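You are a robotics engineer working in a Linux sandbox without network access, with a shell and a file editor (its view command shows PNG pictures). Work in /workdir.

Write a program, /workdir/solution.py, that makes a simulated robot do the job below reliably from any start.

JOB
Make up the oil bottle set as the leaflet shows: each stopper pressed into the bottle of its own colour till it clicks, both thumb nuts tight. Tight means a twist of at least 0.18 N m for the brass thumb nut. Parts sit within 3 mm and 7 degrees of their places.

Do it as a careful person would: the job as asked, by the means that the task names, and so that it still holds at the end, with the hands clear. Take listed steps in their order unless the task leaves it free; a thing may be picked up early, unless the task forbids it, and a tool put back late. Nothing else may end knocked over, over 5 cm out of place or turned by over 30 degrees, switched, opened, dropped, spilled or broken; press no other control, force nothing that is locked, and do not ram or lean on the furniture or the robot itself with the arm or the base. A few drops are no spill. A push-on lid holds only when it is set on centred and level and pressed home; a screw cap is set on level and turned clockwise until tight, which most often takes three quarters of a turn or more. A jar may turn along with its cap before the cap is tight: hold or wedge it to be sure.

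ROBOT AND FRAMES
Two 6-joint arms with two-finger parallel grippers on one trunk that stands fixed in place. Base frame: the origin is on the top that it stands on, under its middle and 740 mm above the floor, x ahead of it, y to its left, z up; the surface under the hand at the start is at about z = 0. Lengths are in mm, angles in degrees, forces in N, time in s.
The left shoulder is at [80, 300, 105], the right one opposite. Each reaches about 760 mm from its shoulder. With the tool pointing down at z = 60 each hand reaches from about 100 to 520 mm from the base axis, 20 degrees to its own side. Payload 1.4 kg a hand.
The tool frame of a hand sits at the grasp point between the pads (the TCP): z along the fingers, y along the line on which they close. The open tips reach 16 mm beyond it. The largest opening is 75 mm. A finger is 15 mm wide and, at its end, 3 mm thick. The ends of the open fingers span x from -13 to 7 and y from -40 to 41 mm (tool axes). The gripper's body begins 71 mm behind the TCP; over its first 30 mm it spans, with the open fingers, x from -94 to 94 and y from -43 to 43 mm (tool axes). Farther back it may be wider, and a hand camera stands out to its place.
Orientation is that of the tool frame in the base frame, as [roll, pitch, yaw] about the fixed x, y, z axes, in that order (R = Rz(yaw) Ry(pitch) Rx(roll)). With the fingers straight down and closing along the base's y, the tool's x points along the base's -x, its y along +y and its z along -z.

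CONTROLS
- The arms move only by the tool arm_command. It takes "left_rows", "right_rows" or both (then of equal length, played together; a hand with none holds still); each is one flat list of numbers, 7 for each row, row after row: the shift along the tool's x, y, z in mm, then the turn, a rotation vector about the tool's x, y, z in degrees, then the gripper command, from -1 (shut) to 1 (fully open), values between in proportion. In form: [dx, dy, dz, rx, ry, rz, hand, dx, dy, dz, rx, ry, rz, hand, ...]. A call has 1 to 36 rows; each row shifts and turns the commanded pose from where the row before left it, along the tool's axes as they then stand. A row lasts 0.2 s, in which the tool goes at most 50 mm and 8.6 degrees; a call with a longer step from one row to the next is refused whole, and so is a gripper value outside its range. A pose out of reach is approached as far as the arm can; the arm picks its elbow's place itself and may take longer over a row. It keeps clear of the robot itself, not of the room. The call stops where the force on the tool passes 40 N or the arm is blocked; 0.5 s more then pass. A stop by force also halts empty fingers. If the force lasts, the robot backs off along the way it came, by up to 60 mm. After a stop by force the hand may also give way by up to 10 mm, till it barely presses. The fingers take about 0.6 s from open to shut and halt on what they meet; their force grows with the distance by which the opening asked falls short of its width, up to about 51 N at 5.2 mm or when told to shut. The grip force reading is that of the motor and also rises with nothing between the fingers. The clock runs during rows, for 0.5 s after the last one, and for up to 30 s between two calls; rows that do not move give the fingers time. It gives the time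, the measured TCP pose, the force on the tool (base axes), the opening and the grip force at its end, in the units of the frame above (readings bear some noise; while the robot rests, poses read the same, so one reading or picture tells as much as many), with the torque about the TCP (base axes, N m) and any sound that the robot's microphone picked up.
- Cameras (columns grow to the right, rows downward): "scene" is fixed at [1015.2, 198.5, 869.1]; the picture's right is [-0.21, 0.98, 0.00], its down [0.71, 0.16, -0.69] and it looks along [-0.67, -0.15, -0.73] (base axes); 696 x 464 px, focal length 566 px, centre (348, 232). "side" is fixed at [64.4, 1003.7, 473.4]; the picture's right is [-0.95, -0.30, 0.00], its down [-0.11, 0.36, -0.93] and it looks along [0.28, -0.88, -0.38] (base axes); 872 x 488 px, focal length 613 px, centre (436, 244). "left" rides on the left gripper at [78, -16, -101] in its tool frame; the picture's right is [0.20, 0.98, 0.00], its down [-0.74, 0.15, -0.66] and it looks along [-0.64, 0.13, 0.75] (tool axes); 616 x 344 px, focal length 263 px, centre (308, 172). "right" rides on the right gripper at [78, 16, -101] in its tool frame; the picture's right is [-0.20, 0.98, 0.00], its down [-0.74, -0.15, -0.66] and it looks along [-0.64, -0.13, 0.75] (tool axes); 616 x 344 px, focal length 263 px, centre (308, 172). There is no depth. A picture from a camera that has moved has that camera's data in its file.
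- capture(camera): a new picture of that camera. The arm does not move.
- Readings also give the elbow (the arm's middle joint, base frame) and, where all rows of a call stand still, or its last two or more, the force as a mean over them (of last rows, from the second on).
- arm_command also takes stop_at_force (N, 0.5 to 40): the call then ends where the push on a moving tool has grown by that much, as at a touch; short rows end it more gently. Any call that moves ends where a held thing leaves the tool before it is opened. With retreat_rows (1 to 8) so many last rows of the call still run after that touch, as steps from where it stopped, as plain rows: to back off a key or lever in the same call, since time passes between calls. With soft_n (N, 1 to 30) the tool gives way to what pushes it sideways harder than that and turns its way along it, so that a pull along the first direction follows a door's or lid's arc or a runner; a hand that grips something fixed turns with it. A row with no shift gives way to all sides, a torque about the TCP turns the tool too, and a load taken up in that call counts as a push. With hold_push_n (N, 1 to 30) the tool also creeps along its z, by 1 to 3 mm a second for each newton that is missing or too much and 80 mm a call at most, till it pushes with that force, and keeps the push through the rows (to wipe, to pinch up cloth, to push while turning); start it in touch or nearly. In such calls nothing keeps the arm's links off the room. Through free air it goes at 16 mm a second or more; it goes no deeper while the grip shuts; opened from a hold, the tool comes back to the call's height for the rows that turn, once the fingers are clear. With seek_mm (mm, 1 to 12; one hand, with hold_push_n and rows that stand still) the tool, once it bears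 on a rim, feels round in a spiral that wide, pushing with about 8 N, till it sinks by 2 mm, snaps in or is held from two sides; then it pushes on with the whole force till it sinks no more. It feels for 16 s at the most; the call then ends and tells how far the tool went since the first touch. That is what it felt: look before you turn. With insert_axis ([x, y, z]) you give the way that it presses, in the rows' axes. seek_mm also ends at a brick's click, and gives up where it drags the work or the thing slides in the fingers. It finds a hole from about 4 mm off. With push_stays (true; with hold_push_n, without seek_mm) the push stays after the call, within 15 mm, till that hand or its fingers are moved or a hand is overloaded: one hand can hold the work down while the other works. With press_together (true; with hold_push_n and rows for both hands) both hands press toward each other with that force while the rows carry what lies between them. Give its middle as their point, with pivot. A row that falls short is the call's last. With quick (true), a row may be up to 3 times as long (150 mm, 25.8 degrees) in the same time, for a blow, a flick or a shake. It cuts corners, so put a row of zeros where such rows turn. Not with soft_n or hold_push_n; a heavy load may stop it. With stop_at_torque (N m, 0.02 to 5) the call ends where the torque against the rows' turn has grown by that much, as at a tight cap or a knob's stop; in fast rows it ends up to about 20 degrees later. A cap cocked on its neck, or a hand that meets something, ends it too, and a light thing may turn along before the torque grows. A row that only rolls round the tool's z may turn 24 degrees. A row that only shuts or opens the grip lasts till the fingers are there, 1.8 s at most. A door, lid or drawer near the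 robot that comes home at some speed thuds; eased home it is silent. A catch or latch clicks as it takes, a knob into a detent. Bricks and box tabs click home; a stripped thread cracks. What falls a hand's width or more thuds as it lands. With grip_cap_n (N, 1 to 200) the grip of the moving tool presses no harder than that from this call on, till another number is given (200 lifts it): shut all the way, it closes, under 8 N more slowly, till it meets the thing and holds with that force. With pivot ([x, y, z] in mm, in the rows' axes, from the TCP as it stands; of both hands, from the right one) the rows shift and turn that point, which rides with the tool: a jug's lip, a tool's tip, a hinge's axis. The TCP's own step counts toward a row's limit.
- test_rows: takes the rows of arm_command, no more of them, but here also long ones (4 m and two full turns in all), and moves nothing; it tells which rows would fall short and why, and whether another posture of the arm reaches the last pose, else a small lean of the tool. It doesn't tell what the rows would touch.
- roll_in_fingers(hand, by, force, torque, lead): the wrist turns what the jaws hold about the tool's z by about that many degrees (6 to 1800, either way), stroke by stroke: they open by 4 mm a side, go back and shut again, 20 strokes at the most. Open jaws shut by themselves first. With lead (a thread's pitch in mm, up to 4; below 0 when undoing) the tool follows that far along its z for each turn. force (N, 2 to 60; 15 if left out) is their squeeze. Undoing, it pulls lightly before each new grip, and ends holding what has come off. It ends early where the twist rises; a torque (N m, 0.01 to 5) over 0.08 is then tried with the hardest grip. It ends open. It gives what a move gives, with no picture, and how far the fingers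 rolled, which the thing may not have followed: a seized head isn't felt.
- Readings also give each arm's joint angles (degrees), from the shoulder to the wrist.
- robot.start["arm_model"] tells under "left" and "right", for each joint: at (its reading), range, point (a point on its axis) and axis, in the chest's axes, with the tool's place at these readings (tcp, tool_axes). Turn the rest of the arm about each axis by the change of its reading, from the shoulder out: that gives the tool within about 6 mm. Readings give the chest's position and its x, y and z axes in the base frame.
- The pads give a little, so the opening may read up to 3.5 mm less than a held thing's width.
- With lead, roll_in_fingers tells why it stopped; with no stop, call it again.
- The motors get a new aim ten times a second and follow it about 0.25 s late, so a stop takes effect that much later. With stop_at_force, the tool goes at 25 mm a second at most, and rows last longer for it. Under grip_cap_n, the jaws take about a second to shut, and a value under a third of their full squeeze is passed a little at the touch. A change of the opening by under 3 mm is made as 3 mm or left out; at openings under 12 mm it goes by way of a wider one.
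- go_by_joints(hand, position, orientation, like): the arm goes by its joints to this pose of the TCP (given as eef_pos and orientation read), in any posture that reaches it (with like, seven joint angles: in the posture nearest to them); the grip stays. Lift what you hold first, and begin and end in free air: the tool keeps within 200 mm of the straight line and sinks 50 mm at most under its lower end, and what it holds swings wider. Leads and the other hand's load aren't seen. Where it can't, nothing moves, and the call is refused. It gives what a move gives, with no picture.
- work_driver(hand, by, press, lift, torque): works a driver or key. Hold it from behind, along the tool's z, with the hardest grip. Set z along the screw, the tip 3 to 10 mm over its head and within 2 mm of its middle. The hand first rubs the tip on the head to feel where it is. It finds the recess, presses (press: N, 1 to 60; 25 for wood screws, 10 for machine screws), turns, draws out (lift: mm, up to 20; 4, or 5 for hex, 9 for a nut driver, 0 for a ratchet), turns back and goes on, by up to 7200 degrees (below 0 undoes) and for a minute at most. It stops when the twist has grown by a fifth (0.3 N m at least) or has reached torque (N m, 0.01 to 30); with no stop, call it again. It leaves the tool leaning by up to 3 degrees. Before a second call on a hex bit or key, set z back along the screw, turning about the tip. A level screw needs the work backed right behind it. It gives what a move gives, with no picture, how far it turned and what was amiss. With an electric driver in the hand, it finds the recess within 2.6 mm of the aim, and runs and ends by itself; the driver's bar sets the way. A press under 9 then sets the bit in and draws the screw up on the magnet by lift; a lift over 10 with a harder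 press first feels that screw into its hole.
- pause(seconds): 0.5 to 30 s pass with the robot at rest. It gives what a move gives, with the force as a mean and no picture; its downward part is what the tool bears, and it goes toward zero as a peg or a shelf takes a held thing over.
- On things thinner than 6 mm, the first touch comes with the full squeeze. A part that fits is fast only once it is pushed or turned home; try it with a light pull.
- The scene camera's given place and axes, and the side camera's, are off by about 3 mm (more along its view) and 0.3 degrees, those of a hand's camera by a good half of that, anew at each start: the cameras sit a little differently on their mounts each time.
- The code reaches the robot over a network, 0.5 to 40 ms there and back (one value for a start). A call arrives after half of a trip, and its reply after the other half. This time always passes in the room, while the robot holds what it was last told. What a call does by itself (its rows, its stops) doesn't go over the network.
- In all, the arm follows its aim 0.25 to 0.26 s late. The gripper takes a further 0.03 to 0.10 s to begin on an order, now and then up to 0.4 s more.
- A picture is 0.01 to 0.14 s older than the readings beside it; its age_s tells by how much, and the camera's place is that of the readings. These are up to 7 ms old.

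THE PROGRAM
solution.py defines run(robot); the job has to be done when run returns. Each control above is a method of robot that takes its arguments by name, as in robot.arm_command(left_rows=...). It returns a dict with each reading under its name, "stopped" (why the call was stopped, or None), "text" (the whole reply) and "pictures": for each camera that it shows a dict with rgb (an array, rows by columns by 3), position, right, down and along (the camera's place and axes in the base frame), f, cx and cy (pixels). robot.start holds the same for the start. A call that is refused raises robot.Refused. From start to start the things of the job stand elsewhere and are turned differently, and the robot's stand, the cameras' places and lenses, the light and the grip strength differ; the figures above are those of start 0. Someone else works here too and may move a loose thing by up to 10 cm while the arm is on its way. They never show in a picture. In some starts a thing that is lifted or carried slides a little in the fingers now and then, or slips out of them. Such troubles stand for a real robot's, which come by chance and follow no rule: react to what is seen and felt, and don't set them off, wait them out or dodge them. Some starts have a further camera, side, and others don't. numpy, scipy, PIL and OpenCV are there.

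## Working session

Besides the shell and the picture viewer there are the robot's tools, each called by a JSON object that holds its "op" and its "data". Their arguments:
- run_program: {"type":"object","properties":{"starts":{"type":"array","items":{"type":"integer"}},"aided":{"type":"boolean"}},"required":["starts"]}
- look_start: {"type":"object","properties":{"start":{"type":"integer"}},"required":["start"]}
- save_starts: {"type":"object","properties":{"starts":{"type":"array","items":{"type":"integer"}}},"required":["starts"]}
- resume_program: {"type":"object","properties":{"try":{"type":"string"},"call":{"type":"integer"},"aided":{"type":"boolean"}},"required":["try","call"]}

Start 0 reads:
clock: 0.0
left_eef_pos: [396.6, 297.0, 106.3]
left_orientation: [-179.8, -1.5, -179.9]
left_force: [0.0, -0.5, 0.3]
left_wrist_torque: [0.0, -0.03, 0.02]
left_opening: 75.0
left_grip_force: 0.0
left_joint angles: [0.3, 25.8, 0.0, 77.4, 78.3, 89.8, 0.5]
left_elbow: [194.9, 299.0, 342.9]
right_eef_pos: [398.6, -296.9, 116.7]
right_orientation: [179.8, -1.9, 179.8]
right_force: [0.2, -0.4, 0.3]
right_wrist_torque: [0.02, -0.04, -0.01]
right_opening: 75.0
right_grip_force: 0.2
right_joint angles: [0.3, 26.7, 0.0, 73.7, 81.5, 89.8, 0.5]
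right_elbow: [198.9, -299.1, 341.0]
chest position: [0.1, 0.1, 104.9]
chest axes: [[1.0, 0.0, 0.0], [0.0, 1.0, 0.0], [0.0, 0.0, 1.0]]
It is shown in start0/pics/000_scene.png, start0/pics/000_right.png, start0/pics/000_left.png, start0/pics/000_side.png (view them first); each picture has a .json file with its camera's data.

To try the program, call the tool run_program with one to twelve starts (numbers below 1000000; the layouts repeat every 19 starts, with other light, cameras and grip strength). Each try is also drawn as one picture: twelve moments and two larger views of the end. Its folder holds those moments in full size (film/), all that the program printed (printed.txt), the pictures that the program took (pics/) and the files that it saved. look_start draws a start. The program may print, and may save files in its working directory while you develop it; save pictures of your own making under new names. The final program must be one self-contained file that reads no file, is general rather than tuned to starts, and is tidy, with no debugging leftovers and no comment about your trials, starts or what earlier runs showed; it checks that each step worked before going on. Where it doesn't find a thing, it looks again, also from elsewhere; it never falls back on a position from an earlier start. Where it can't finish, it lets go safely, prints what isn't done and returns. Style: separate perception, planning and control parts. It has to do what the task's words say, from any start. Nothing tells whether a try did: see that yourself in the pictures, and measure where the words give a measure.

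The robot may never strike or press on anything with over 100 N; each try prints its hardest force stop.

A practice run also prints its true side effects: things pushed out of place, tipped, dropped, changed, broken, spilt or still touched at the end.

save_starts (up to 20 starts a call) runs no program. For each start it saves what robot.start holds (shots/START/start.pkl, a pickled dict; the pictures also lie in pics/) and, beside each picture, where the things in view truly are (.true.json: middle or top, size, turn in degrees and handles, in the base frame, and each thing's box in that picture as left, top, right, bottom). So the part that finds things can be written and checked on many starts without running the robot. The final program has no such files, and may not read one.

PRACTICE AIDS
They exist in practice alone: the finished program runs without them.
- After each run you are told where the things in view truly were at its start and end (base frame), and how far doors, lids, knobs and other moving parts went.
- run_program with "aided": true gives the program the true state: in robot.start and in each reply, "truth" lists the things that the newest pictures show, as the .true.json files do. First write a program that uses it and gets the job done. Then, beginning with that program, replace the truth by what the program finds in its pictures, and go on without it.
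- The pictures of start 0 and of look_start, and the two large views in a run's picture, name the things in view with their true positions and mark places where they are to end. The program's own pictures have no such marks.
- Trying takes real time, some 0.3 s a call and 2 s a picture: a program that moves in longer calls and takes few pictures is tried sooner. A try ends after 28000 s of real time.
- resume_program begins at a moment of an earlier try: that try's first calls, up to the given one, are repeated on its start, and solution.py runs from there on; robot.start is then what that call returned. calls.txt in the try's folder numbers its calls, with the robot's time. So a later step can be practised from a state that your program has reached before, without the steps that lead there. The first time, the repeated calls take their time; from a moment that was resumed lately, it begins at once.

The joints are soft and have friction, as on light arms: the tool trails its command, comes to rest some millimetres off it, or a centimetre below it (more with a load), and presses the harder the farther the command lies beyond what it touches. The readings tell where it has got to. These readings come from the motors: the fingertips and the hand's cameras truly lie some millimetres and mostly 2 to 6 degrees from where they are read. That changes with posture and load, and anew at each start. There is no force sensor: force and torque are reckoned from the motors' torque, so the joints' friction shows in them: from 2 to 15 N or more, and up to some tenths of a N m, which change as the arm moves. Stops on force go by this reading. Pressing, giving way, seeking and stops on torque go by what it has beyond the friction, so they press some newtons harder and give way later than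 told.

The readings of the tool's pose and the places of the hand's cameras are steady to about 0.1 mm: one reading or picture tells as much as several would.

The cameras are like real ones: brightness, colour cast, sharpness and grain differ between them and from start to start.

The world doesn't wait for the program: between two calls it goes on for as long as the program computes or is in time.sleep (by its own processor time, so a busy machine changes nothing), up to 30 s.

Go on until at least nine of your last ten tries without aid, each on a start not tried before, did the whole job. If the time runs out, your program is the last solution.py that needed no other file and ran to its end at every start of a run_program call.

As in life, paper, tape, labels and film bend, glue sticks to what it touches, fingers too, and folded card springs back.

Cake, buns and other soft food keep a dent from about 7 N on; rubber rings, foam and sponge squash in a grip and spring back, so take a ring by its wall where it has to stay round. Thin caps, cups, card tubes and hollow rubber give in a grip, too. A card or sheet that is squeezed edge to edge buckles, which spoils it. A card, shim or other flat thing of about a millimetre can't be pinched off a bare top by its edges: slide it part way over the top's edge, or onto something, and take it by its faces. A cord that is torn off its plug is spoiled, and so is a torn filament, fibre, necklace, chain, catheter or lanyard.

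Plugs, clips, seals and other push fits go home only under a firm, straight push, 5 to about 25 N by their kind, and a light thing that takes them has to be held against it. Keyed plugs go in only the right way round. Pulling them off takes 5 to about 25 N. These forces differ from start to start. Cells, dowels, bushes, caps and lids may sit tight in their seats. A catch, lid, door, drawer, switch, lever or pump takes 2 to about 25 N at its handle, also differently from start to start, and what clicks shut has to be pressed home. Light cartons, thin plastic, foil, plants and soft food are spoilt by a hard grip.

```bash
cd /workdir; ls -laR . | head -50; cat start0/pics/*.json; nproc; free -g; python3 -c "import cv2,scipy,numpy;print(cv2.__version__,scipy.__version__,numpy.__version__)"
```

```text
.:
total 16
drwxr-xr-x  4 agent agent 4096 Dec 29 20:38 .
drwxr-xr-x 22 root  root  4096 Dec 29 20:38 ..
drwxr-xr-x  2 agent agent 4096 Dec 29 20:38 pics
drwxr-xr-x  3 agent agent 4096 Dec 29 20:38 start0

./pics:
total 8
drwxr-xr-x 2 agent agent 4096 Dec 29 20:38 .
drwxr-xr-x 4 agent agent 4096 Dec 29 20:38 ..

./start0:
total 12
drwxr-xr-x 3 agent agent 4096 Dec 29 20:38 .
drwxr-xr-x 4 agent agent 4096 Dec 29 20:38 ..
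drwxr-xr-x 2 agent agent 4096 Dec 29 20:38 pics

./start0/pics:
total 1624
drwxr-xr-x 2 agent agent   4096 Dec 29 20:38 .
drwxr-xr-x 3 agent agent   4096 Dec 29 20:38 ..
-rw-r--r-- 1 agent agent    195 Jan  1  1970 000_left.json
-rw-r--r-- 1 agent agent 270018 Jan  1  1970 000_left.png
-rw-r--r-- 1 agent agent    195 Jan  1  1970 000_right.json
-rw-r--r-- 1 agent agent 303334 Jan  1  1970 000_right.png
-rw-r--r-- 1 agent agent    194 Jan  1  1970 000_scene.json
-rw-r--r-- 1 agent agent 422461 Jan  1  1970 000_scene.png
-rw-r--r-- 1 agent agent    196 Jan  1  1970 000_side.json
-rw-r--r-- 1 agent agent 634378 Jan  1  1970 000_side.png
{"position": [320.9, 280.9, 209.2], "right": [-0.2056, 0.9786, 0.0027], "down": [0.7556, 0.1569, 0.6359], "along": [0.6219, 0.1327, -0.7717], "f": 263.4, "cx": 308.0, "cy": 172.0, "age_s": 0.046}{"position": [323.9, -280.9, 220.8], "right": [0.2055, 0.9786, -0.0032], "down": [0.76, -0.1575, 0.6305], "along": [0.6165, -0.132, -0.7762], "f": 263.4, "cx": 308.0, "cy": 172.0, "age_s": 0.031}{"position": [1015.2, 198.5, 869.1], "right": [-0.2145, 0.9767, 0.0], "down": [0.71, 0.1559, -0.6867], "along": [-0.6707, -0.1473, -0.7269], "f": 565.6, "cx": 348.0, "cy": 232.0, "age_s": 0.116}{"position": [64.4, 1003.7, 473.4], "right": [-0.9539, -0.3002, 0.0], "down": [-0.1138, 0.3617, -0.9253], "along": [0.2778, -0.8826, -0.3792], "f": 612.7, "cx": 436.0, "cy": 244.0, "age_s": 0.083}2
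               total        used        free      shared  buff/cache   available
Mem:               3           0           3           0           0           3
Swap:              0           0           0
4.12.0 1.16.1 2.3.5
```

View /workdir/start0/pics/000_scene.png

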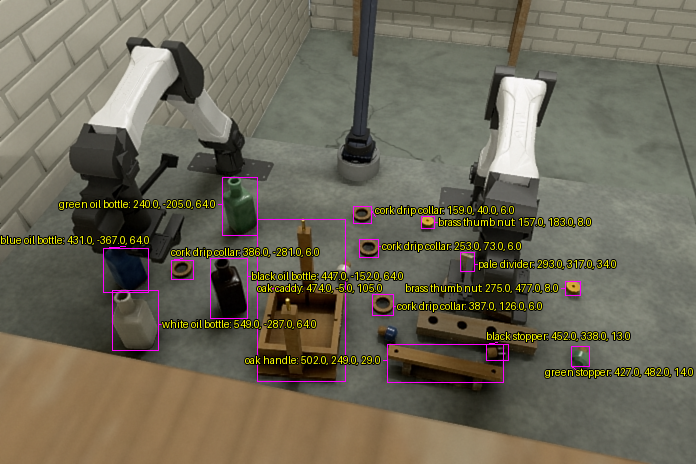

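View /workdir/start0/pics/000_right.png

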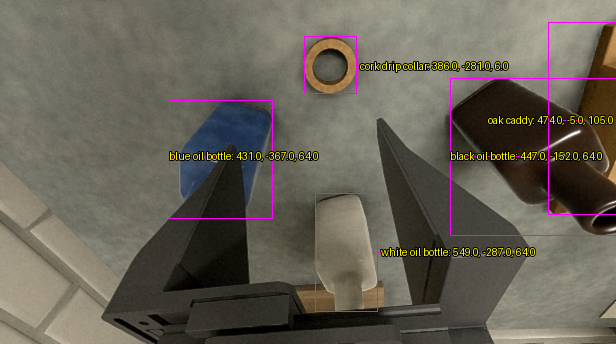

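View /workdir/start0/pics/000_left.png

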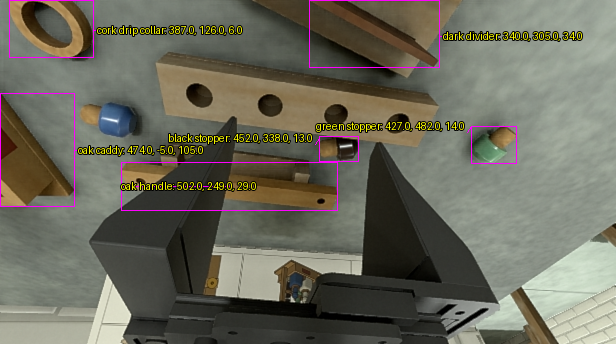

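View /workdir/start0/pics/000_side.png

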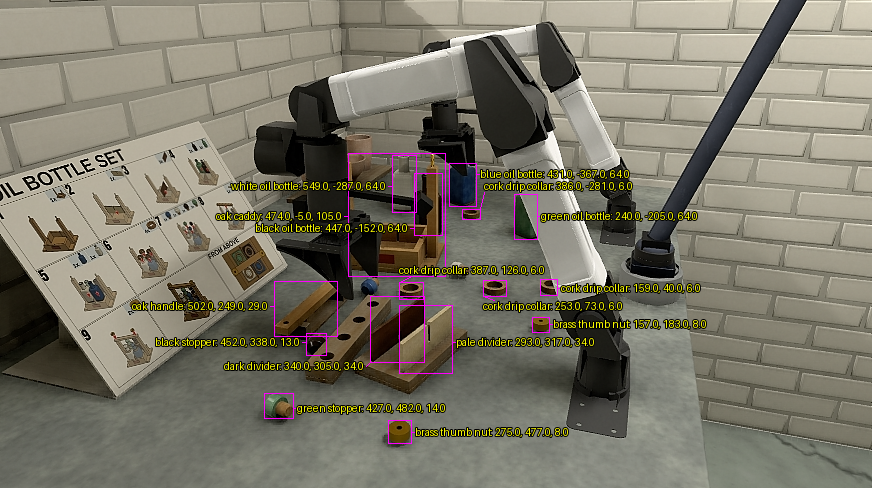

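{"op": "save_starts", "data": {"starts": [0,1,2,3,4,5,6,7,8,9,10,11,12,13,14,15,16,17,18]}}

```text
shots/0: start.pkl, pics/000_scene.true.json, pics/000_right.true.json, pics/000_left.true.json, pics/000_side.true.json
shots/1: start.pkl, pics/000_scene.true.json, pics/000_right.true.json, pics/000_left.true.json, pics/000_side.true.json
shots/2: start.pkl, pics/000_scene.true.json, pics/000_right.true.json, pics/000_left.true.json, pics/000_side.true.json
shots/3: start.pkl, pics/000_scene.true.json, pics/000_right.true.json, pics/000_left.true.json, pics/000_side.true.json
shots/4: start.pkl, pics/000_scene.true.json, pics/000_right.true.json, pics/000_left.true.json, pics/000_side.true.json
shots/5: start.pkl, pics/000_scene.true.json, pics/000_right.true.json, pics/000_left.true.json, pics/000_side.true.json
shots/6: start.pkl, pics/000_scene.true.json, pics/000_right.true.json, pics/000_left.true.json, pics/000_side.true.json
shots/7: start.pkl, pics/000_scene.true.json, pics/000_right.true.json, pics/000_left.true.json, pics/000_side.true.json
shots/8: start.pkl, pics/000_scene.true.json, pics/000_right.true.json, pics/000_left.true.json, pics/000_side.true.json
shots/9: start.pkl, pics/000_scene.true.json, pics/000_right.true.json, pics/000_left.true.json, pics/000_side.true.json
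shots/10: start.pkl, pics/000_scene.true.json, pics/000_right.true.json, pics/000_left.true.json, pics/000_side.true.json
shots/11: start.pkl, pics/000_scene.true.json, pics/000_right.true.json, pics/000_left.true.json, pics/000_side.true.json
shots/12: start.pkl, pics/000_scene.true.json, pics/000_right.true.json, pics/000_left.true.json, pics/000_side.true.json
shots/13: start.pkl, pics/000_scene.true.json, pics/000_right.true.json, pics/000_left.true.json, pics/000_side.true.json
shots/14: start.pkl, pics/000_scene.true.json, pics/000_right.true.json, pics/000_left.true.json, pics/000_side.true.json
shots/15: start.pkl, pics/000_scene.true.json, pics/000_right.true.json, pics/000_left.true.json, pics/000_side.true.json
shots/16: start.pkl, pics/000_scene.true.json, pics/000_right.true.json, pics/000_left.true.json, pics/000_side.true.json
shots/17: start.pkl, pics/000_scene.true.json, pics/000_right.true.json, pics/000_left.true.json, pics/000_side.true.json
shots/18: start.pkl, pics/000_scene.true.json, pics/000_right.true.json, pics/000_left.true.json, pics/000_side.true.json
```

```bash
cd /workdir; ls shots/0 shots/0/pics; for c in scene right left side; do echo $c; cat shots/0/pics/000_$c.true.json; echo; done; python3 -c "
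import pickle
s=pickle.load(open('shots/0/start.pkl','rb'))
for k,v in s.items():
    if k!='pictures': print(k,':',v)
print({k:{a:(b if a!='rgb' else b.shape) for a,b in v.items()} for k,v in s['pictures'].items()})
"
```

```text
shots/0:
pics
start.pkl

shots/0/pics:
000_left.json
000_left.png
000_left.true.json
000_right.json
000_right.png
000_right.true.json
000_scene.json
000_scene.png
000_scene.true.json
000_side.json
000_side.png
000_side.true.json
scene
{"time_s": 0.0, "things": [{"name": "oak caddy", "centre": [474.0, -5.0, 105.0], "size": [188.0, 136.0, 209.0], "yaw": -173.0, "tilt": 0, "foot_top_z": [0.0, 209.0], "box": [257, 219, 345, 381]}, {"name": "pale divider", "centre": [293.0, 317.0, 34.0], "size": [123.0, 6.0, 56.0], "yaw": -105.0, "tilt": 0, "foot_top_z": [6.0, 62.0], "box": [460, 252, 474, 271]}, {"name": "dark divider", "centre": [340.0, 305.0, 34.0], "size": [123.0, 4.0, 56.0], "yaw": -105.0, "tilt": 0, "foot_top_z": [6.0, 62.0]}, {"name": "oak handle", "centre": [502.0, 249.0, 29.0], "size": [192.0, 22.0, 12.0], "yaw": -91.0, "tilt": 0, "foot_top_z": [23.0, 35.0], "box": [387, 344, 503, 382]}, {"name": "green oil bottle", "centre": [240.0, -205.0, 64.0], "size": [50.0, 50.0, 128.0], "yaw": -124.0, "tilt": 0, "foot_top_z": [0.0, 128.0], "box": [222, 177, 257, 235]}, {"name": "cork drip collar", "centre": [387.0, 126.0, 6.0], "size": [40.0, 38.0, 11.0], "yaw": -111.0, "tilt": 0, "foot_top_z": [0.0, 11.0], "box": [372, 294, 393, 315]}, {"name": "black oil bottle", "centre": [447.0, -152.0, 64.0], "size": [50.0, 50.0, 128.0], "yaw": -54.0, "tilt": 0, "foot_top_z": [0.0, 128.0], "box": [210, 258, 247, 318]}, {"name": "cork drip collar", "centre": [159.0, 40.0, 6.0], "size": [40.0, 38.0, 11.0], "yaw": 124.0, "tilt": 0, "foot_top_z": [0.0, 11.0], "box":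 [353, 206, 371, 223]}, {"name": "white oil bottle", "centre": [549.0, -287.0, 64.0], "size": [50.0, 50.0, 128.0], "yaw": -80.0, "tilt": 0, "foot_top_z": [0.0, 128.0], "box": [112, 290, 158, 350]}, {"name": "cork drip collar", "centre": [386.0, -281.0, 6.0], "size": [40.0, 38.0, 11.0], "yaw": -167.0, "tilt": 0, "foot_top_z": [0.0, 11.0], "box": [171, 260, 193, 279]}, {"name": "blue oil bottle", "centre": [431.0, -367.0, 64.0], "size": [50.0, 50.0, 128.0], "yaw": -115.0, "tilt": 0, "foot_top_z": [0.0, 128.0], "box": [103, 248, 148, 292]}, {"name": "cork drip collar", "centre": [253.0, 73.0, 6.0], "size": [40.0, 38.0, 11.0], "yaw": -116.0, "tilt": 0, "foot_top_z": [0.0, 11.0], "box": [359, 239, 378, 257]}, {"name": "brass thumb nut", "centre": [157.0, 183.0, 8.0], "size": [26.0, 26.0, 16.0], "yaw": 25.0, "tilt": 0, "foot_top_z": [0.0, 16.0], "box": [421, 216, 434, 228]}, {"name": "brass thumb nut", "centre": [275.0, 477.0, 8.0], "size": [26.0, 26.0, 16.0], "yaw": -100.0, "tilt": 0, "foot_top_z": [0.0, 16.0], "box": [565, 281, 580, 295]}, {"name": "green stopper", "centre": [427.0, 482.0, 14.0], "size": [27.0, 27.0, 34.0], "yaw": -87.0, "tilt": 93, "foot_top_z": [-3.0, 30.0], "box": [571, 346, 589, 366]}, {"name": "black stopper", "centre": [452.0, 338.0, 13.0], "size": [27.0, 27.0, 34.0], "yaw": 179.0, "tilt": 93, "foot_top_z": [-3.0, 30.0], "box": [486, 344, 508, 360]}]}
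right
{"time_s": 0.0, "things": [{"name": "oak caddy", "centre": [474.0, -5.0, 105.0], "size": [188.0, 136.0, 209.0], "yaw": -173.0, "tilt": 0, "foot_top_z": [0.0, 209.0], "box": [548, 22, 616, 214]}, {"name": "pale divider", "centre": [293.0, 317.0, 34.0], "size": [123.0, 6.0, 56.0], "yaw": -105.0, "tilt": 0, "foot_top_z": [6.0, 62.0]}, {"name": "dark divider", "centre": [340.0, 305.0, 34.0], "size": [123.0, 4.0, 56.0], "yaw": -105.0, "tilt": 0, "foot_top_z": [6.0, 62.0]}, {"name": "oak handle", "centre": [502.0, 249.0, 29.0], "size": [192.0, 22.0, 12.0], "yaw": -91.0, "tilt": 0, "foot_top_z": [23.0, 35.0]}, {"name": "green oil bottle", "centre": [240.0, -205.0, 64.0], "size": [50.0, 50.0, 128.0], "yaw": -124.0, "tilt": 0, "foot_top_z": [0.0, 128.0]}, {"name": "cork drip collar", "centre": [387.0, 126.0, 6.0], "size": [40.0, 38.0, 11.0], "yaw": -111.0, "tilt": 0, "foot_top_z": [0.0, 11.0]}, {"name": "black oil bottle", "centre": [447.0, -152.0, 64.0], "size": [50.0, 50.0, 128.0], "yaw": -54.0, "tilt": 0, "foot_top_z": [0.0, 128.0], "box": [450, 78, 616, 235]}, {"name": "cork drip collar", "centre": [159.0, 40.0, 6.0], "size": [40.0, 38.0, 11.0], "yaw": 124.0, "tilt": 0, "foot_top_z": [0.0, 11.0]}, {"name": "white oil bottle", "centre": [549.0, -287.0, 64.0], "size": [50.0, 50.0, 128.0], "yaw": -80.0, "tilt": 0, "foot_top_z": [0.0, 128.0], "box": [315, 193, 377, 311]}, {"name": "cork drip collar", "centre": [386.0, -281.0, 6.0], "size": [40.0, 38.0, 11.0], "yaw": -167.0, "tilt": 0, "foot_top_z": [0.0, 11.0], "box": [304, 36, 356, 93]}, {"name": "blue oil bottle", "centre": [431.0, -367.0, 64.0], "size": [50.0, 50.0, 128.0], "yaw": -115.0, "tilt": 0, "foot_top_z": [0.0, 128.0], "box": [169, 100, 272, 218]}, {"name": "cork drip collar", "centre": [253.0, 73.0, 6.0], "size":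 [40.0, 38.0, 11.0], "yaw": -116.0, "tilt": 0, "foot_top_z": [0.0, 11.0]}, {"name": "brass thumb nut", "centre": [157.0, 183.0, 8.0], "size": [26.0, 26.0, 16.0], "yaw": 25.0, "tilt": 0, "foot_top_z": [0.0, 16.0]}, {"name": "brass thumb nut", "centre": [275.0, 477.0, 8.0], "size": [26.0, 26.0, 16.0], "yaw": -100.0, "tilt": 0, "foot_top_z": [0.0, 16.0]}, {"name": "green stopper", "centre": [427.0, 482.0, 14.0], "size": [27.0, 27.0, 34.0], "yaw": -87.0, "tilt": 93, "foot_top_z": [-3.0, 30.0]}, {"name": "black stopper", "centre": [452.0, 338.0, 13.0], "size": [27.0, 27.0, 34.0], "yaw": 179.0, "tilt": 93, "foot_top_z": [-3.0, 30.0]}]}
left
{"time_s": 0.0, "things": [{"name": "oak caddy", "centre": [474.0, -5.0, 105.0], "size": [188.0, 136.0, 209.0], "yaw": -173.0, "tilt": 0, "foot_top_z": [0.0, 209.0], "box": [0, 93, 74, 206]}, {"name": "pale divider", "centre": [293.0, 317.0, 34.0], "size": [123.0, 6.0, 56.0], "yaw": -105.0, "tilt": 0, "foot_top_z": [6.0, 62.0]}, {"name": "dark divider", "centre": [340.0, 305.0, 34.0], "size": [123.0, 4.0, 56.0], "yaw": -105.0, "tilt": 0, "foot_top_z": [6.0, 62.0], "box": [309, 0, 439, 67]}, {"name": "oak handle", "centre": [502.0, 249.0, 29.0], "size": [192.0, 22.0, 12.0], "yaw": -91.0, "tilt": 0, "foot_top_z": [23.0, 35.0], "box": [121, 162, 337, 210]}, {"name": "green oil bottle", "centre": [240.0, -205.0, 64.0], "size": [50.0, 50.0, 128.0], "yaw": -124.0, "tilt": 0, "foot_top_z": [0.0, 128.0]}, {"name": "cork drip collar", "centre": [387.0, 126.0, 6.0], "size": [40.0, 38.0, 11.0], "yaw": -111.0, "tilt": 0, "foot_top_z": [0.0, 11.0], "box": [9, 0, 93, 57]}, {"name": "black oil bottle", "centre": [447.0, -152.0, 64.0], "size": [50.0, 50.0, 128.0], "yaw": -54.0, "tilt": 0, "foot_top_z": [0.0, 128.0]}, {"name": "cork drip collar", "centre":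 [159.0, 40.0, 6.0], "size": [40.0, 38.0, 11.0], "yaw": 124.0, "tilt": 0, "foot_top_z": [0.0, 11.0]}, {"name": "white oil bottle", "centre": [549.0, -287.0, 64.0], "size": [50.0, 50.0, 128.0], "yaw": -80.0, "tilt": 0, "foot_top_z": [0.0, 128.0]}, {"name": "cork drip collar", "centre": [386.0, -281.0, 6.0], "size": [40.0, 38.0, 11.0], "yaw": -167.0, "tilt": 0, "foot_top_z": [0.0, 11.0]}, {"name": "blue oil bottle", "centre": [431.0, -367.0, 64.0], "size": [50.0, 50.0, 128.0], "yaw": -115.0, "tilt": 0, "foot_top_z": [0.0, 128.0]}, {"name": "cork drip collar", "centre": [253.0, 73.0, 6.0], "size": [40.0, 38.0, 11.0], "yaw": -116.0, "tilt": 0, "foot_top_z": [0.0, 11.0]}, {"name": "brass thumb nut", "centre": [157.0, 183.0, 8.0], "size": [26.0, 26.0, 16.0], "yaw": 25.0, "tilt": 0, "foot_top_z": [0.0, 16.0]}, {"name": "brass thumb nut", "centre": [275.0, 477.0, 8.0], "size": [26.0, 26.0, 16.0], "yaw": -100.0, "tilt": 0, "foot_top_z": [0.0, 16.0]}, {"name": "green stopper", "centre": [427.0, 482.0, 14.0], "size": [27.0, 27.0, 34.0], "yaw": -87.0, "tilt": 93, "foot_top_z": [-3.0, 30.0], "box": [471, 126, 516, 163]}, {"name": "black stopper", "centre": [452.0, 338.0, 13.0], "size": [27.0, 27.0, 34.0], "yaw": 179.0, "tilt": 93, "foot_top_z": [-3.0, 30.0], "box": [319, 136, 358, 161]}]}
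side
{"time_s": 0.0, "things": [{"name": "oak caddy", "centre": [474.0, -5.0, 105.0], "size": [188.0, 136.0, 209.0], "yaw": -173.0, "tilt": 0, "foot_top_z": [0.0, 209.0], "box": [348, 153, 445, 276]}, {"name": "pale divider", "centre": [293.0, 317.0, 34.0], "size": [123.0, 6.0, 56.0], "yaw": -105.0, "tilt": 0, "foot_top_z": [6.0, 62.0], "box": [399, 305, 452, 373]}, {"name": "dark divider", "centre": [340.0, 305.0, 34.0], "size": [123.0, 4.0, 56.0], "yaw": -105.0, "tilt": 0, "foot_top_z": [6.0, 62.0], "box": [370, 296, 424, 362]}, {"name": "oak handle", "centre": [502.0, 249.0, 29.0], "size": [192.0, 22.0, 12.0], "yaw": -91.0, "tilt": 0, "foot_top_z": [23.0, 35.0], "box": [274, 281, 337, 336]}, {"name": "green oil bottle", "centre": [240.0, -205.0, 64.0], "size": [50.0, 50.0, 128.0], "yaw": -124.0, "tilt": 0, "foot_top_z": [0.0, 128.0], "box": [514, 194, 537, 239]}, {"name": "cork drip collar", "centre": [387.0, 126.0, 6.0], "size": [40.0, 38.0, 11.0], "yaw": -111.0, "tilt": 0, "foot_top_z": [0.0, 11.0], "box": [399, 282, 423, 299]}, {"name": "black oil bottle", "centre": [447.0, -152.0, 64.0], "size": [50.0, 50.0, 128.0], "yaw": -54.0, "tilt": 0, "foot_top_z": [0.0, 128.0], "box": [414, 173, 442, 235]}, {"name": "cork drip collar", "centre": [159.0, 40.0, 6.0], "size": [40.0, 38.0, 11.0], "yaw": 124.0, "tilt": 0, "foot_top_z": [0.0, 11.0], "box": [540, 279, 557, 295]}, {"name": "white oil bottle", "centre": [549.0, -287.0, 64.0], "size": [50.0, 50.0, 128.0], "yaw": -80.0, "tilt": 0, "foot_top_z": [0.0, 128.0], "box": [392, 155, 416, 212]}, {"name": "cork drip collar", "centre": [386.0, -281.0, 6.0], "size": [40.0, 38.0, 11.0], "yaw": -167.0, "tilt": 0, "foot_top_z": [0.0, 11.0], "box": [462, 209, 480, 219]}, {"name": "blue oil bottle", "centre": [431.0, -367.0, 64.0], "size":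 [50.0, 50.0, 128.0], "yaw": -115.0, "tilt": 0, "foot_top_z": [0.0, 128.0], "box": [449, 163, 476, 206]}, {"name": "cork drip collar", "centre": [253.0, 73.0, 6.0], "size": [40.0, 38.0, 11.0], "yaw": -116.0, "tilt": 0, "foot_top_z": [0.0, 11.0], "box": [483, 280, 506, 296]}, {"name": "brass thumb nut", "centre": [157.0, 183.0, 8.0], "size": [26.0, 26.0, 16.0], "yaw": 25.0, "tilt": 0, "foot_top_z": [0.0, 16.0], "box": [532, 317, 549, 332]}, {"name": "brass thumb nut", "centre": [275.0, 477.0, 8.0], "size": [26.0, 26.0, 16.0], "yaw": -100.0, "tilt": 0, "foot_top_z": [0.0, 16.0], "box": [388, 420, 411, 443]}, {"name": "green stopper", "centre": [427.0, 482.0, 14.0], "size": [27.0, 27.0, 34.0], "yaw": -87.0, "tilt": 93, "foot_top_z": [-3.0, 30.0], "box": [264, 393, 293, 418]}, {"name": "black stopper", "centre": [452.0, 338.0, 13.0], "size": [27.0, 27.0, 34.0], "yaw": 179.0, "tilt": 93, "foot_top_z": [-3.0, 30.0], "box": [306, 333, 326, 355]}]}
stopped : None
text : clock: 0.0
left_eef_pos: [396.6, 297.0, 106.3]
left_orientation: [-179.8, -1.5, -179.9]
left_force: [0.0, -0.5, 0.3]
left_wrist_torque: [0.0, -0.03, 0.02]
left_opening: 75.0
left_grip_force: 0.0
left_joint angles: [0.3, 25.8, 0.0, 77.4, 78.3, 89.8, 0.5]
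left_elbow: [194.9, 299.0, 342.9]
right_eef_pos: [398.6, -296.9, 116.7]
right_orientation: [179.8, -1.9, 179.8]
right_force: [0.2, -0.4, 0.3]
right_wrist_torque: [0.02, -0.04, -0.01]
right_opening: 75.0
right_grip_force: 0.2
right_joint angles: [0.3, 26.7, 0.0, 73.7, 81.5, 89.8, 0.5]
right_elbow: [198.9, -299.1, 341.0]
chest position: [0.1, 0.1, 104.9]
chest axes: [[1.0, 0.0, 0.0], [0.0, 1.0, 0.0], [0.0, 0.0, 1.0]]
clock : 0.0
left_eef_pos : [396.6, 297.0, 106.3]
left_orientation : [-179.8, -1.5, -179.9]
left_force : [0.0, -0.5, 0.3]
left_wrist_torque : [0.0, -0.03, 0.02]
left_opening : 75.0
left_grip_force : 0.0
left_joint angles : [0.3, 25.8, 0.0, 77.4, 78.3, 89.8, 0.5]
left_elbow : [194.9, 299.0, 342.9]
right_eef_pos : [398.6, -296.9, 116.7]
right_orientation : [179.8, -1.9, 179.8]
right_force : [0.2, -0.4, 0.3]
right_wrist_torque : [0.02, -0.04, -0.01]
right_opening : 75.0
right_grip_force : 0.2
right_joint angles : [0.3, 26.7, 0.0, 73.7, 81.5, 89.8, 0.5]
right_elbow : [198.9, -299.1, 341.0]
chest position : [0.1, 0.1, 104.9]
chest axes : [[1.0, 0.0, 0.0], [0.0, 1.0, 0.0], [0.0, 0.0, 1.0]]
arm_model : {'left': {'at': [0.34, 25.77, 0.0, 77.43, 78.32, 89.81, 0.48], 'range': [[-148.0, 173.0], [-88.0, 118.0], [0.0, 0.0], [2.0, 175.0], [-88.0, 88.0], [2.0, 178.0], [-118.0, 118.0]], 'point': [[60.0, 300.0, -40.9], [80.0, 299.9, 0.0], [80.0, 299.9, 0.0], [194.8, 299.2, 237.8], [447.0, 297.7, 240.2], [484.5, 297.5, 165.2], [444.1, 297.6, 131.0]], 'axis': [[0.0, 0.0, -1.0], [0.0059, 1.0, 0.0], [0.0, 0.0, 0.0], [0.0059, 1.0, 0.0], [0.0059, 1.0, 0.0], [0.9996, -0.0059, -0.0265], [0.0265, 0.0032, 0.9996]], 'slides': [False, False, False, False, False, False, False], 'tcp': [396.7, 297.1, 1.2], 'tool_axes': [[-0.9996, -0.0024, 0.0265], [-0.0025, 1.0, -0.0032], [-0.0265, -0.0032,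 -0.9996]]}, 'right': {'at': [0.33, 26.74, 0.0, 73.69, 81.49, 89.78, 0.49], 'range': [[-148.0, 173.0], [-88.0, 118.0], [0.0, 0.0], [2.0, 175.0], [-88.0, 88.0], [2.0, 178.0], [-118.0, 118.0]], 'point': [[60.0, -300.0, -40.9], [80.0, -299.9, 0.0], [80.0, -299.9, 0.0], [198.8, -299.2, 235.8], [450.6, -297.7, 250.4], [487.6, -297.5, 175.1], [446.9, -297.6, 141.2]], 'axis': [[0.0, 0.0, 1.0], [-0.0058, 1.0, 0.0], [0.0, 0.0, 0.0], [-0.0058, 1.0, 0.0], [-0.0058, 1.0, 0.0], [-0.9994, -0.0058, 0.0336], [-0.0336, 0.0037, -0.9994]], 'slides': [False, False, False, False, False, False, False], 'tcp': [398.6, -297.0, 11.7], 'tool_axes': [[-0.9994, 0.0027, 0.0336], [0.0028, 1.0, 0.0036], [-0.0336, 0.0037, -0.9994]]}}
{'scene': {'position': array([1015.2,  198.5,  869.1]), 'right': array([-0.2145,  0.9767,  0.    ]), 'down': array([ 0.71  ,  0.1559, -0.6867]), 'along': array([-0.6707, -0.1473, -0.7269]), 'f': 565.6, 'cx': 348.0, 'cy': 232.0, 'age_s': 0.116, 'rgb': (464, 696, 3)}, 'right': {'position': array([ 323.9, -280.9,  220.8]), 'right': array([ 0.2055,  0.9786, -0.0032]), 'down': array([ 0.76  , -0.1575,  0.6305]), 'along': array([ 0.6165, -0.132 , -0.7762]), 'f': 263.4, 'cx': 308.0, 'cy': 172.0, 'age_s': 0.031, 'rgb': (344, 616, 3)}, 'left': {'position': array([320.9, 280.9, 209.2]), 'right': array([-0.2056,  0.9786,  0.0027]), 'down': array([0.7556, 0.1569, 0.6359]), 'along': array([ 0.6219,  0.1327, -0.7717]), 'f': 263.4, 'cx': 308.0, 'cy': 172.0, 'age_s': 0.046, 'rgb': (344, 616, 3)}, 'side': {'position': array([  64.4, 1003.7,  473.4]), 'right': array([-0.9539, -0.3002,  0.    ]), 'down': array([-0.1138,  0.3617, -0.9253]), 'along': array([ 0.2778, -0.8826, -0.3792]), 'f': 612.7, 'cx': 436.0, 'cy': 244.0, 'age_s': 0.083, 'rgb': (488, 872, 3)}}
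```

```bash
cd /workdir; mkdir -p dev v; cat > dev/mont.py <<'E'
import pickle,numpy as np,cv2,sys
from PIL import Image
def load(i): return pickle.load(open(f'/workdir/shots/{i}/start.pkl','rb'))
for cam in ['scene','side']:
    ims=[]
    for i in range(19):
        s=load(i)
        if cam in s['pictures']:
            p=s['pictures'][cam]
            im=p['rgb'].copy(); cv2.putText(im,str(i),(5,25),0,0.9,(255,255,0),2); ims.append(im)
            print(i,cam,p['position'],p['along'],p['f'],im.shape)
    for k in range(0,len(ims),4):
        g=ims[k:k+4]
        h=max(x.shape[0] for x in g);w=max(x.shape[1] for x in g)
        M=np.zeros((2*h,2*w,3),np.uint8)
        for j,x in enumerate(g): M[(j//2)*h:(j//2)*h+x.shape[0],(j%2)*w:(j%2)*w+x.shape[1]]=x
        Image.fromarray(M).save(f'/workdir/v/{cam}_{k//4}.jpg',quality=92)
E
python3 dev/mont.py; ls v
```

```text
0 scene [1015.2  198.5  869.1] [-0.6707 -0.1473 -0.7269] 565.6 (464, 696, 3)
1 scene [959.4 186.2 964. ] [-0.5675 -0.1149 -0.8153] 499.9 (464, 696, 3)
2 scene [1227.6 -326.2 1143.3] [-0.6387  0.2509 -0.7274] 637.4 (464, 696, 3)
3 scene [ 826.1 -471.9  897.1] [-0.3956  0.477  -0.7848] 534.5 (464, 696, 3)
4 scene [838.3 136.2 995.8] [-0.5468 -0.0684 -0.8344] 523.2 (464, 696, 3)
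5 scene [1354.8  279.6 1608.4] [-0.5886 -0.0966 -0.8026] 637.4 (464, 696, 3)
6 scene [  -8.6  728.4 1029.8] [ 0.2946 -0.4543 -0.8407] 537.2 (464, 696, 3)
7 scene [ 33.6 419.6 871.1] [ 0.3329 -0.5498 -0.7661] 465.1 (464, 696, 3)
8 scene [190.1 838.2 936.6] [ 0.1643 -0.6027 -0.7809] 495.7 (464, 696, 3)
9 scene [ 952.2  866.7 1062.7] [-0.4401 -0.5309 -0.7242] 624.4 (464, 696, 3)
10 scene [ 897.9 -413.3  932.2] [-0.5385  0.3492 -0.7669] 539.1 (464, 696, 3)
11 scene [126.4 782.6 946.1] [ 0.2405 -0.5817 -0.777 ] 484.8 (464, 696, 3)
12 scene [-722.8 1082.8 1232.5] [ 0.6158 -0.5185 -0.5933] 637.4 (464, 696, 3)
13 scene [1241.3 -460.7 1520.7] [-0.5474  0.2072 -0.8108] 637.4 (464, 696, 3)
14 scene [633.3 445.4 899.3] [-0.3684 -0.4438 -0.8169] 426.5 (464, 696, 3)
15 scene [ 884.3 -311.6  982. ] [-0.5433  0.1743 -0.8212] 552.4 (464, 696, 3)
16 scene [ 770.1  830.8 1134.8] [-0.3201 -0.5817 -0.7478] 529.6 (464, 696, 3)
17 scene [ 900.2 -428.9  924.8] [-0.504   0.3268 -0.7995] 509.9 (464, 696, 3)
18 scene [1016.5  356.4 1264.9] [-0.4931 -0.2174 -0.8424] 637.4 (464, 696, 3)
0 side [  64.4 1003.7  473.4] [ 0.2778 -0.8826 -0.3792] 612.7 (488, 872, 3)
1 side [ 191.  1006.8  410.2] [ 0.1592 -0.9146 -0.3718] 643.0 (488, 872, 3)
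2 side [-7.000e-01  9.749e+02  3.921e+02] [ 0.3741 -0.8798 -0.2931] 651.8 (488, 872, 3)
3 side [   5.4 1304.9  422.5] [ 0.2772 -0.9352 -0.2204] 670.4 (488, 872, 3)
4 side [  26.9 1304.   701.6] [ 0.1916 -0.8731 -0.4483] 670.4 (488, 872, 3)
5 side [ 141.1 1123.9  352.2] [ 0.2263 -0.9457 -0.2334] 670.4 (488, 872, 3)
6 side [816.1 980.2 575.7] [-0.5118 -0.6725 -0.5346] 507.9 (488, 872, 3)
7 side [-216.6  584.5  331.7] [ 0.6415 -0.7356 -0.2177] 670.4 (488, 872, 3)
8 side [-261.9 1725.   739.3] [ 0.3619 -0.8669 -0.3427] 670.4 (488, 872, 3)
9 side [-251.7  958.1  401. ] [ 0.535  -0.8028 -0.2633] 670.4 (488, 872, 3)
10 side [-1202.2  1673.7   516.6] [ 0.6732 -0.7203 -0.1671] 670.4 (488, 872, 3)
11 side [  13.2 1049.9  402.7] [ 0.399  -0.8628 -0.3105] 670.4 (488, 872, 3)
12 side [ 172.  1034.3  473.1] [ 0.2225 -0.911  -0.3473] 668.8 (488, 872, 3)
13 side [-333.2  523.6  404.2] [ 0.6803 -0.6752 -0.2851] 670.4 (488, 872, 3)
14 side [-126.7 1116.6  587.7] [ 0.3101 -0.879  -0.3623] 670.4 (488, 872, 3)
15 side [ 198.9 -299.  1143.7] [ 0.0985  0.1301 -0.9866] 389.9 (488, 872, 3)
16 side [-276.8  790.6  397.4] [ 0.5916 -0.7551 -0.2826] 639.2 (488, 872, 3)
17 side [241.6 807.5 360.3] [ 0.1865 -0.9428 -0.2763] 670.4 (488, 872, 3)
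18 side [-514.3 1042.9  503.4] [ 0.6577 -0.6952 -0.2901] 670.4 (488, 872, 3)
scene_0.jpg
scene_1.jpg
scene_2.jpg
scene_3.jpg
scene_4.jpg
side_0.jpg
side_1.jpg
side_2.jpg
side_3.jpg
side_4.jpg
```

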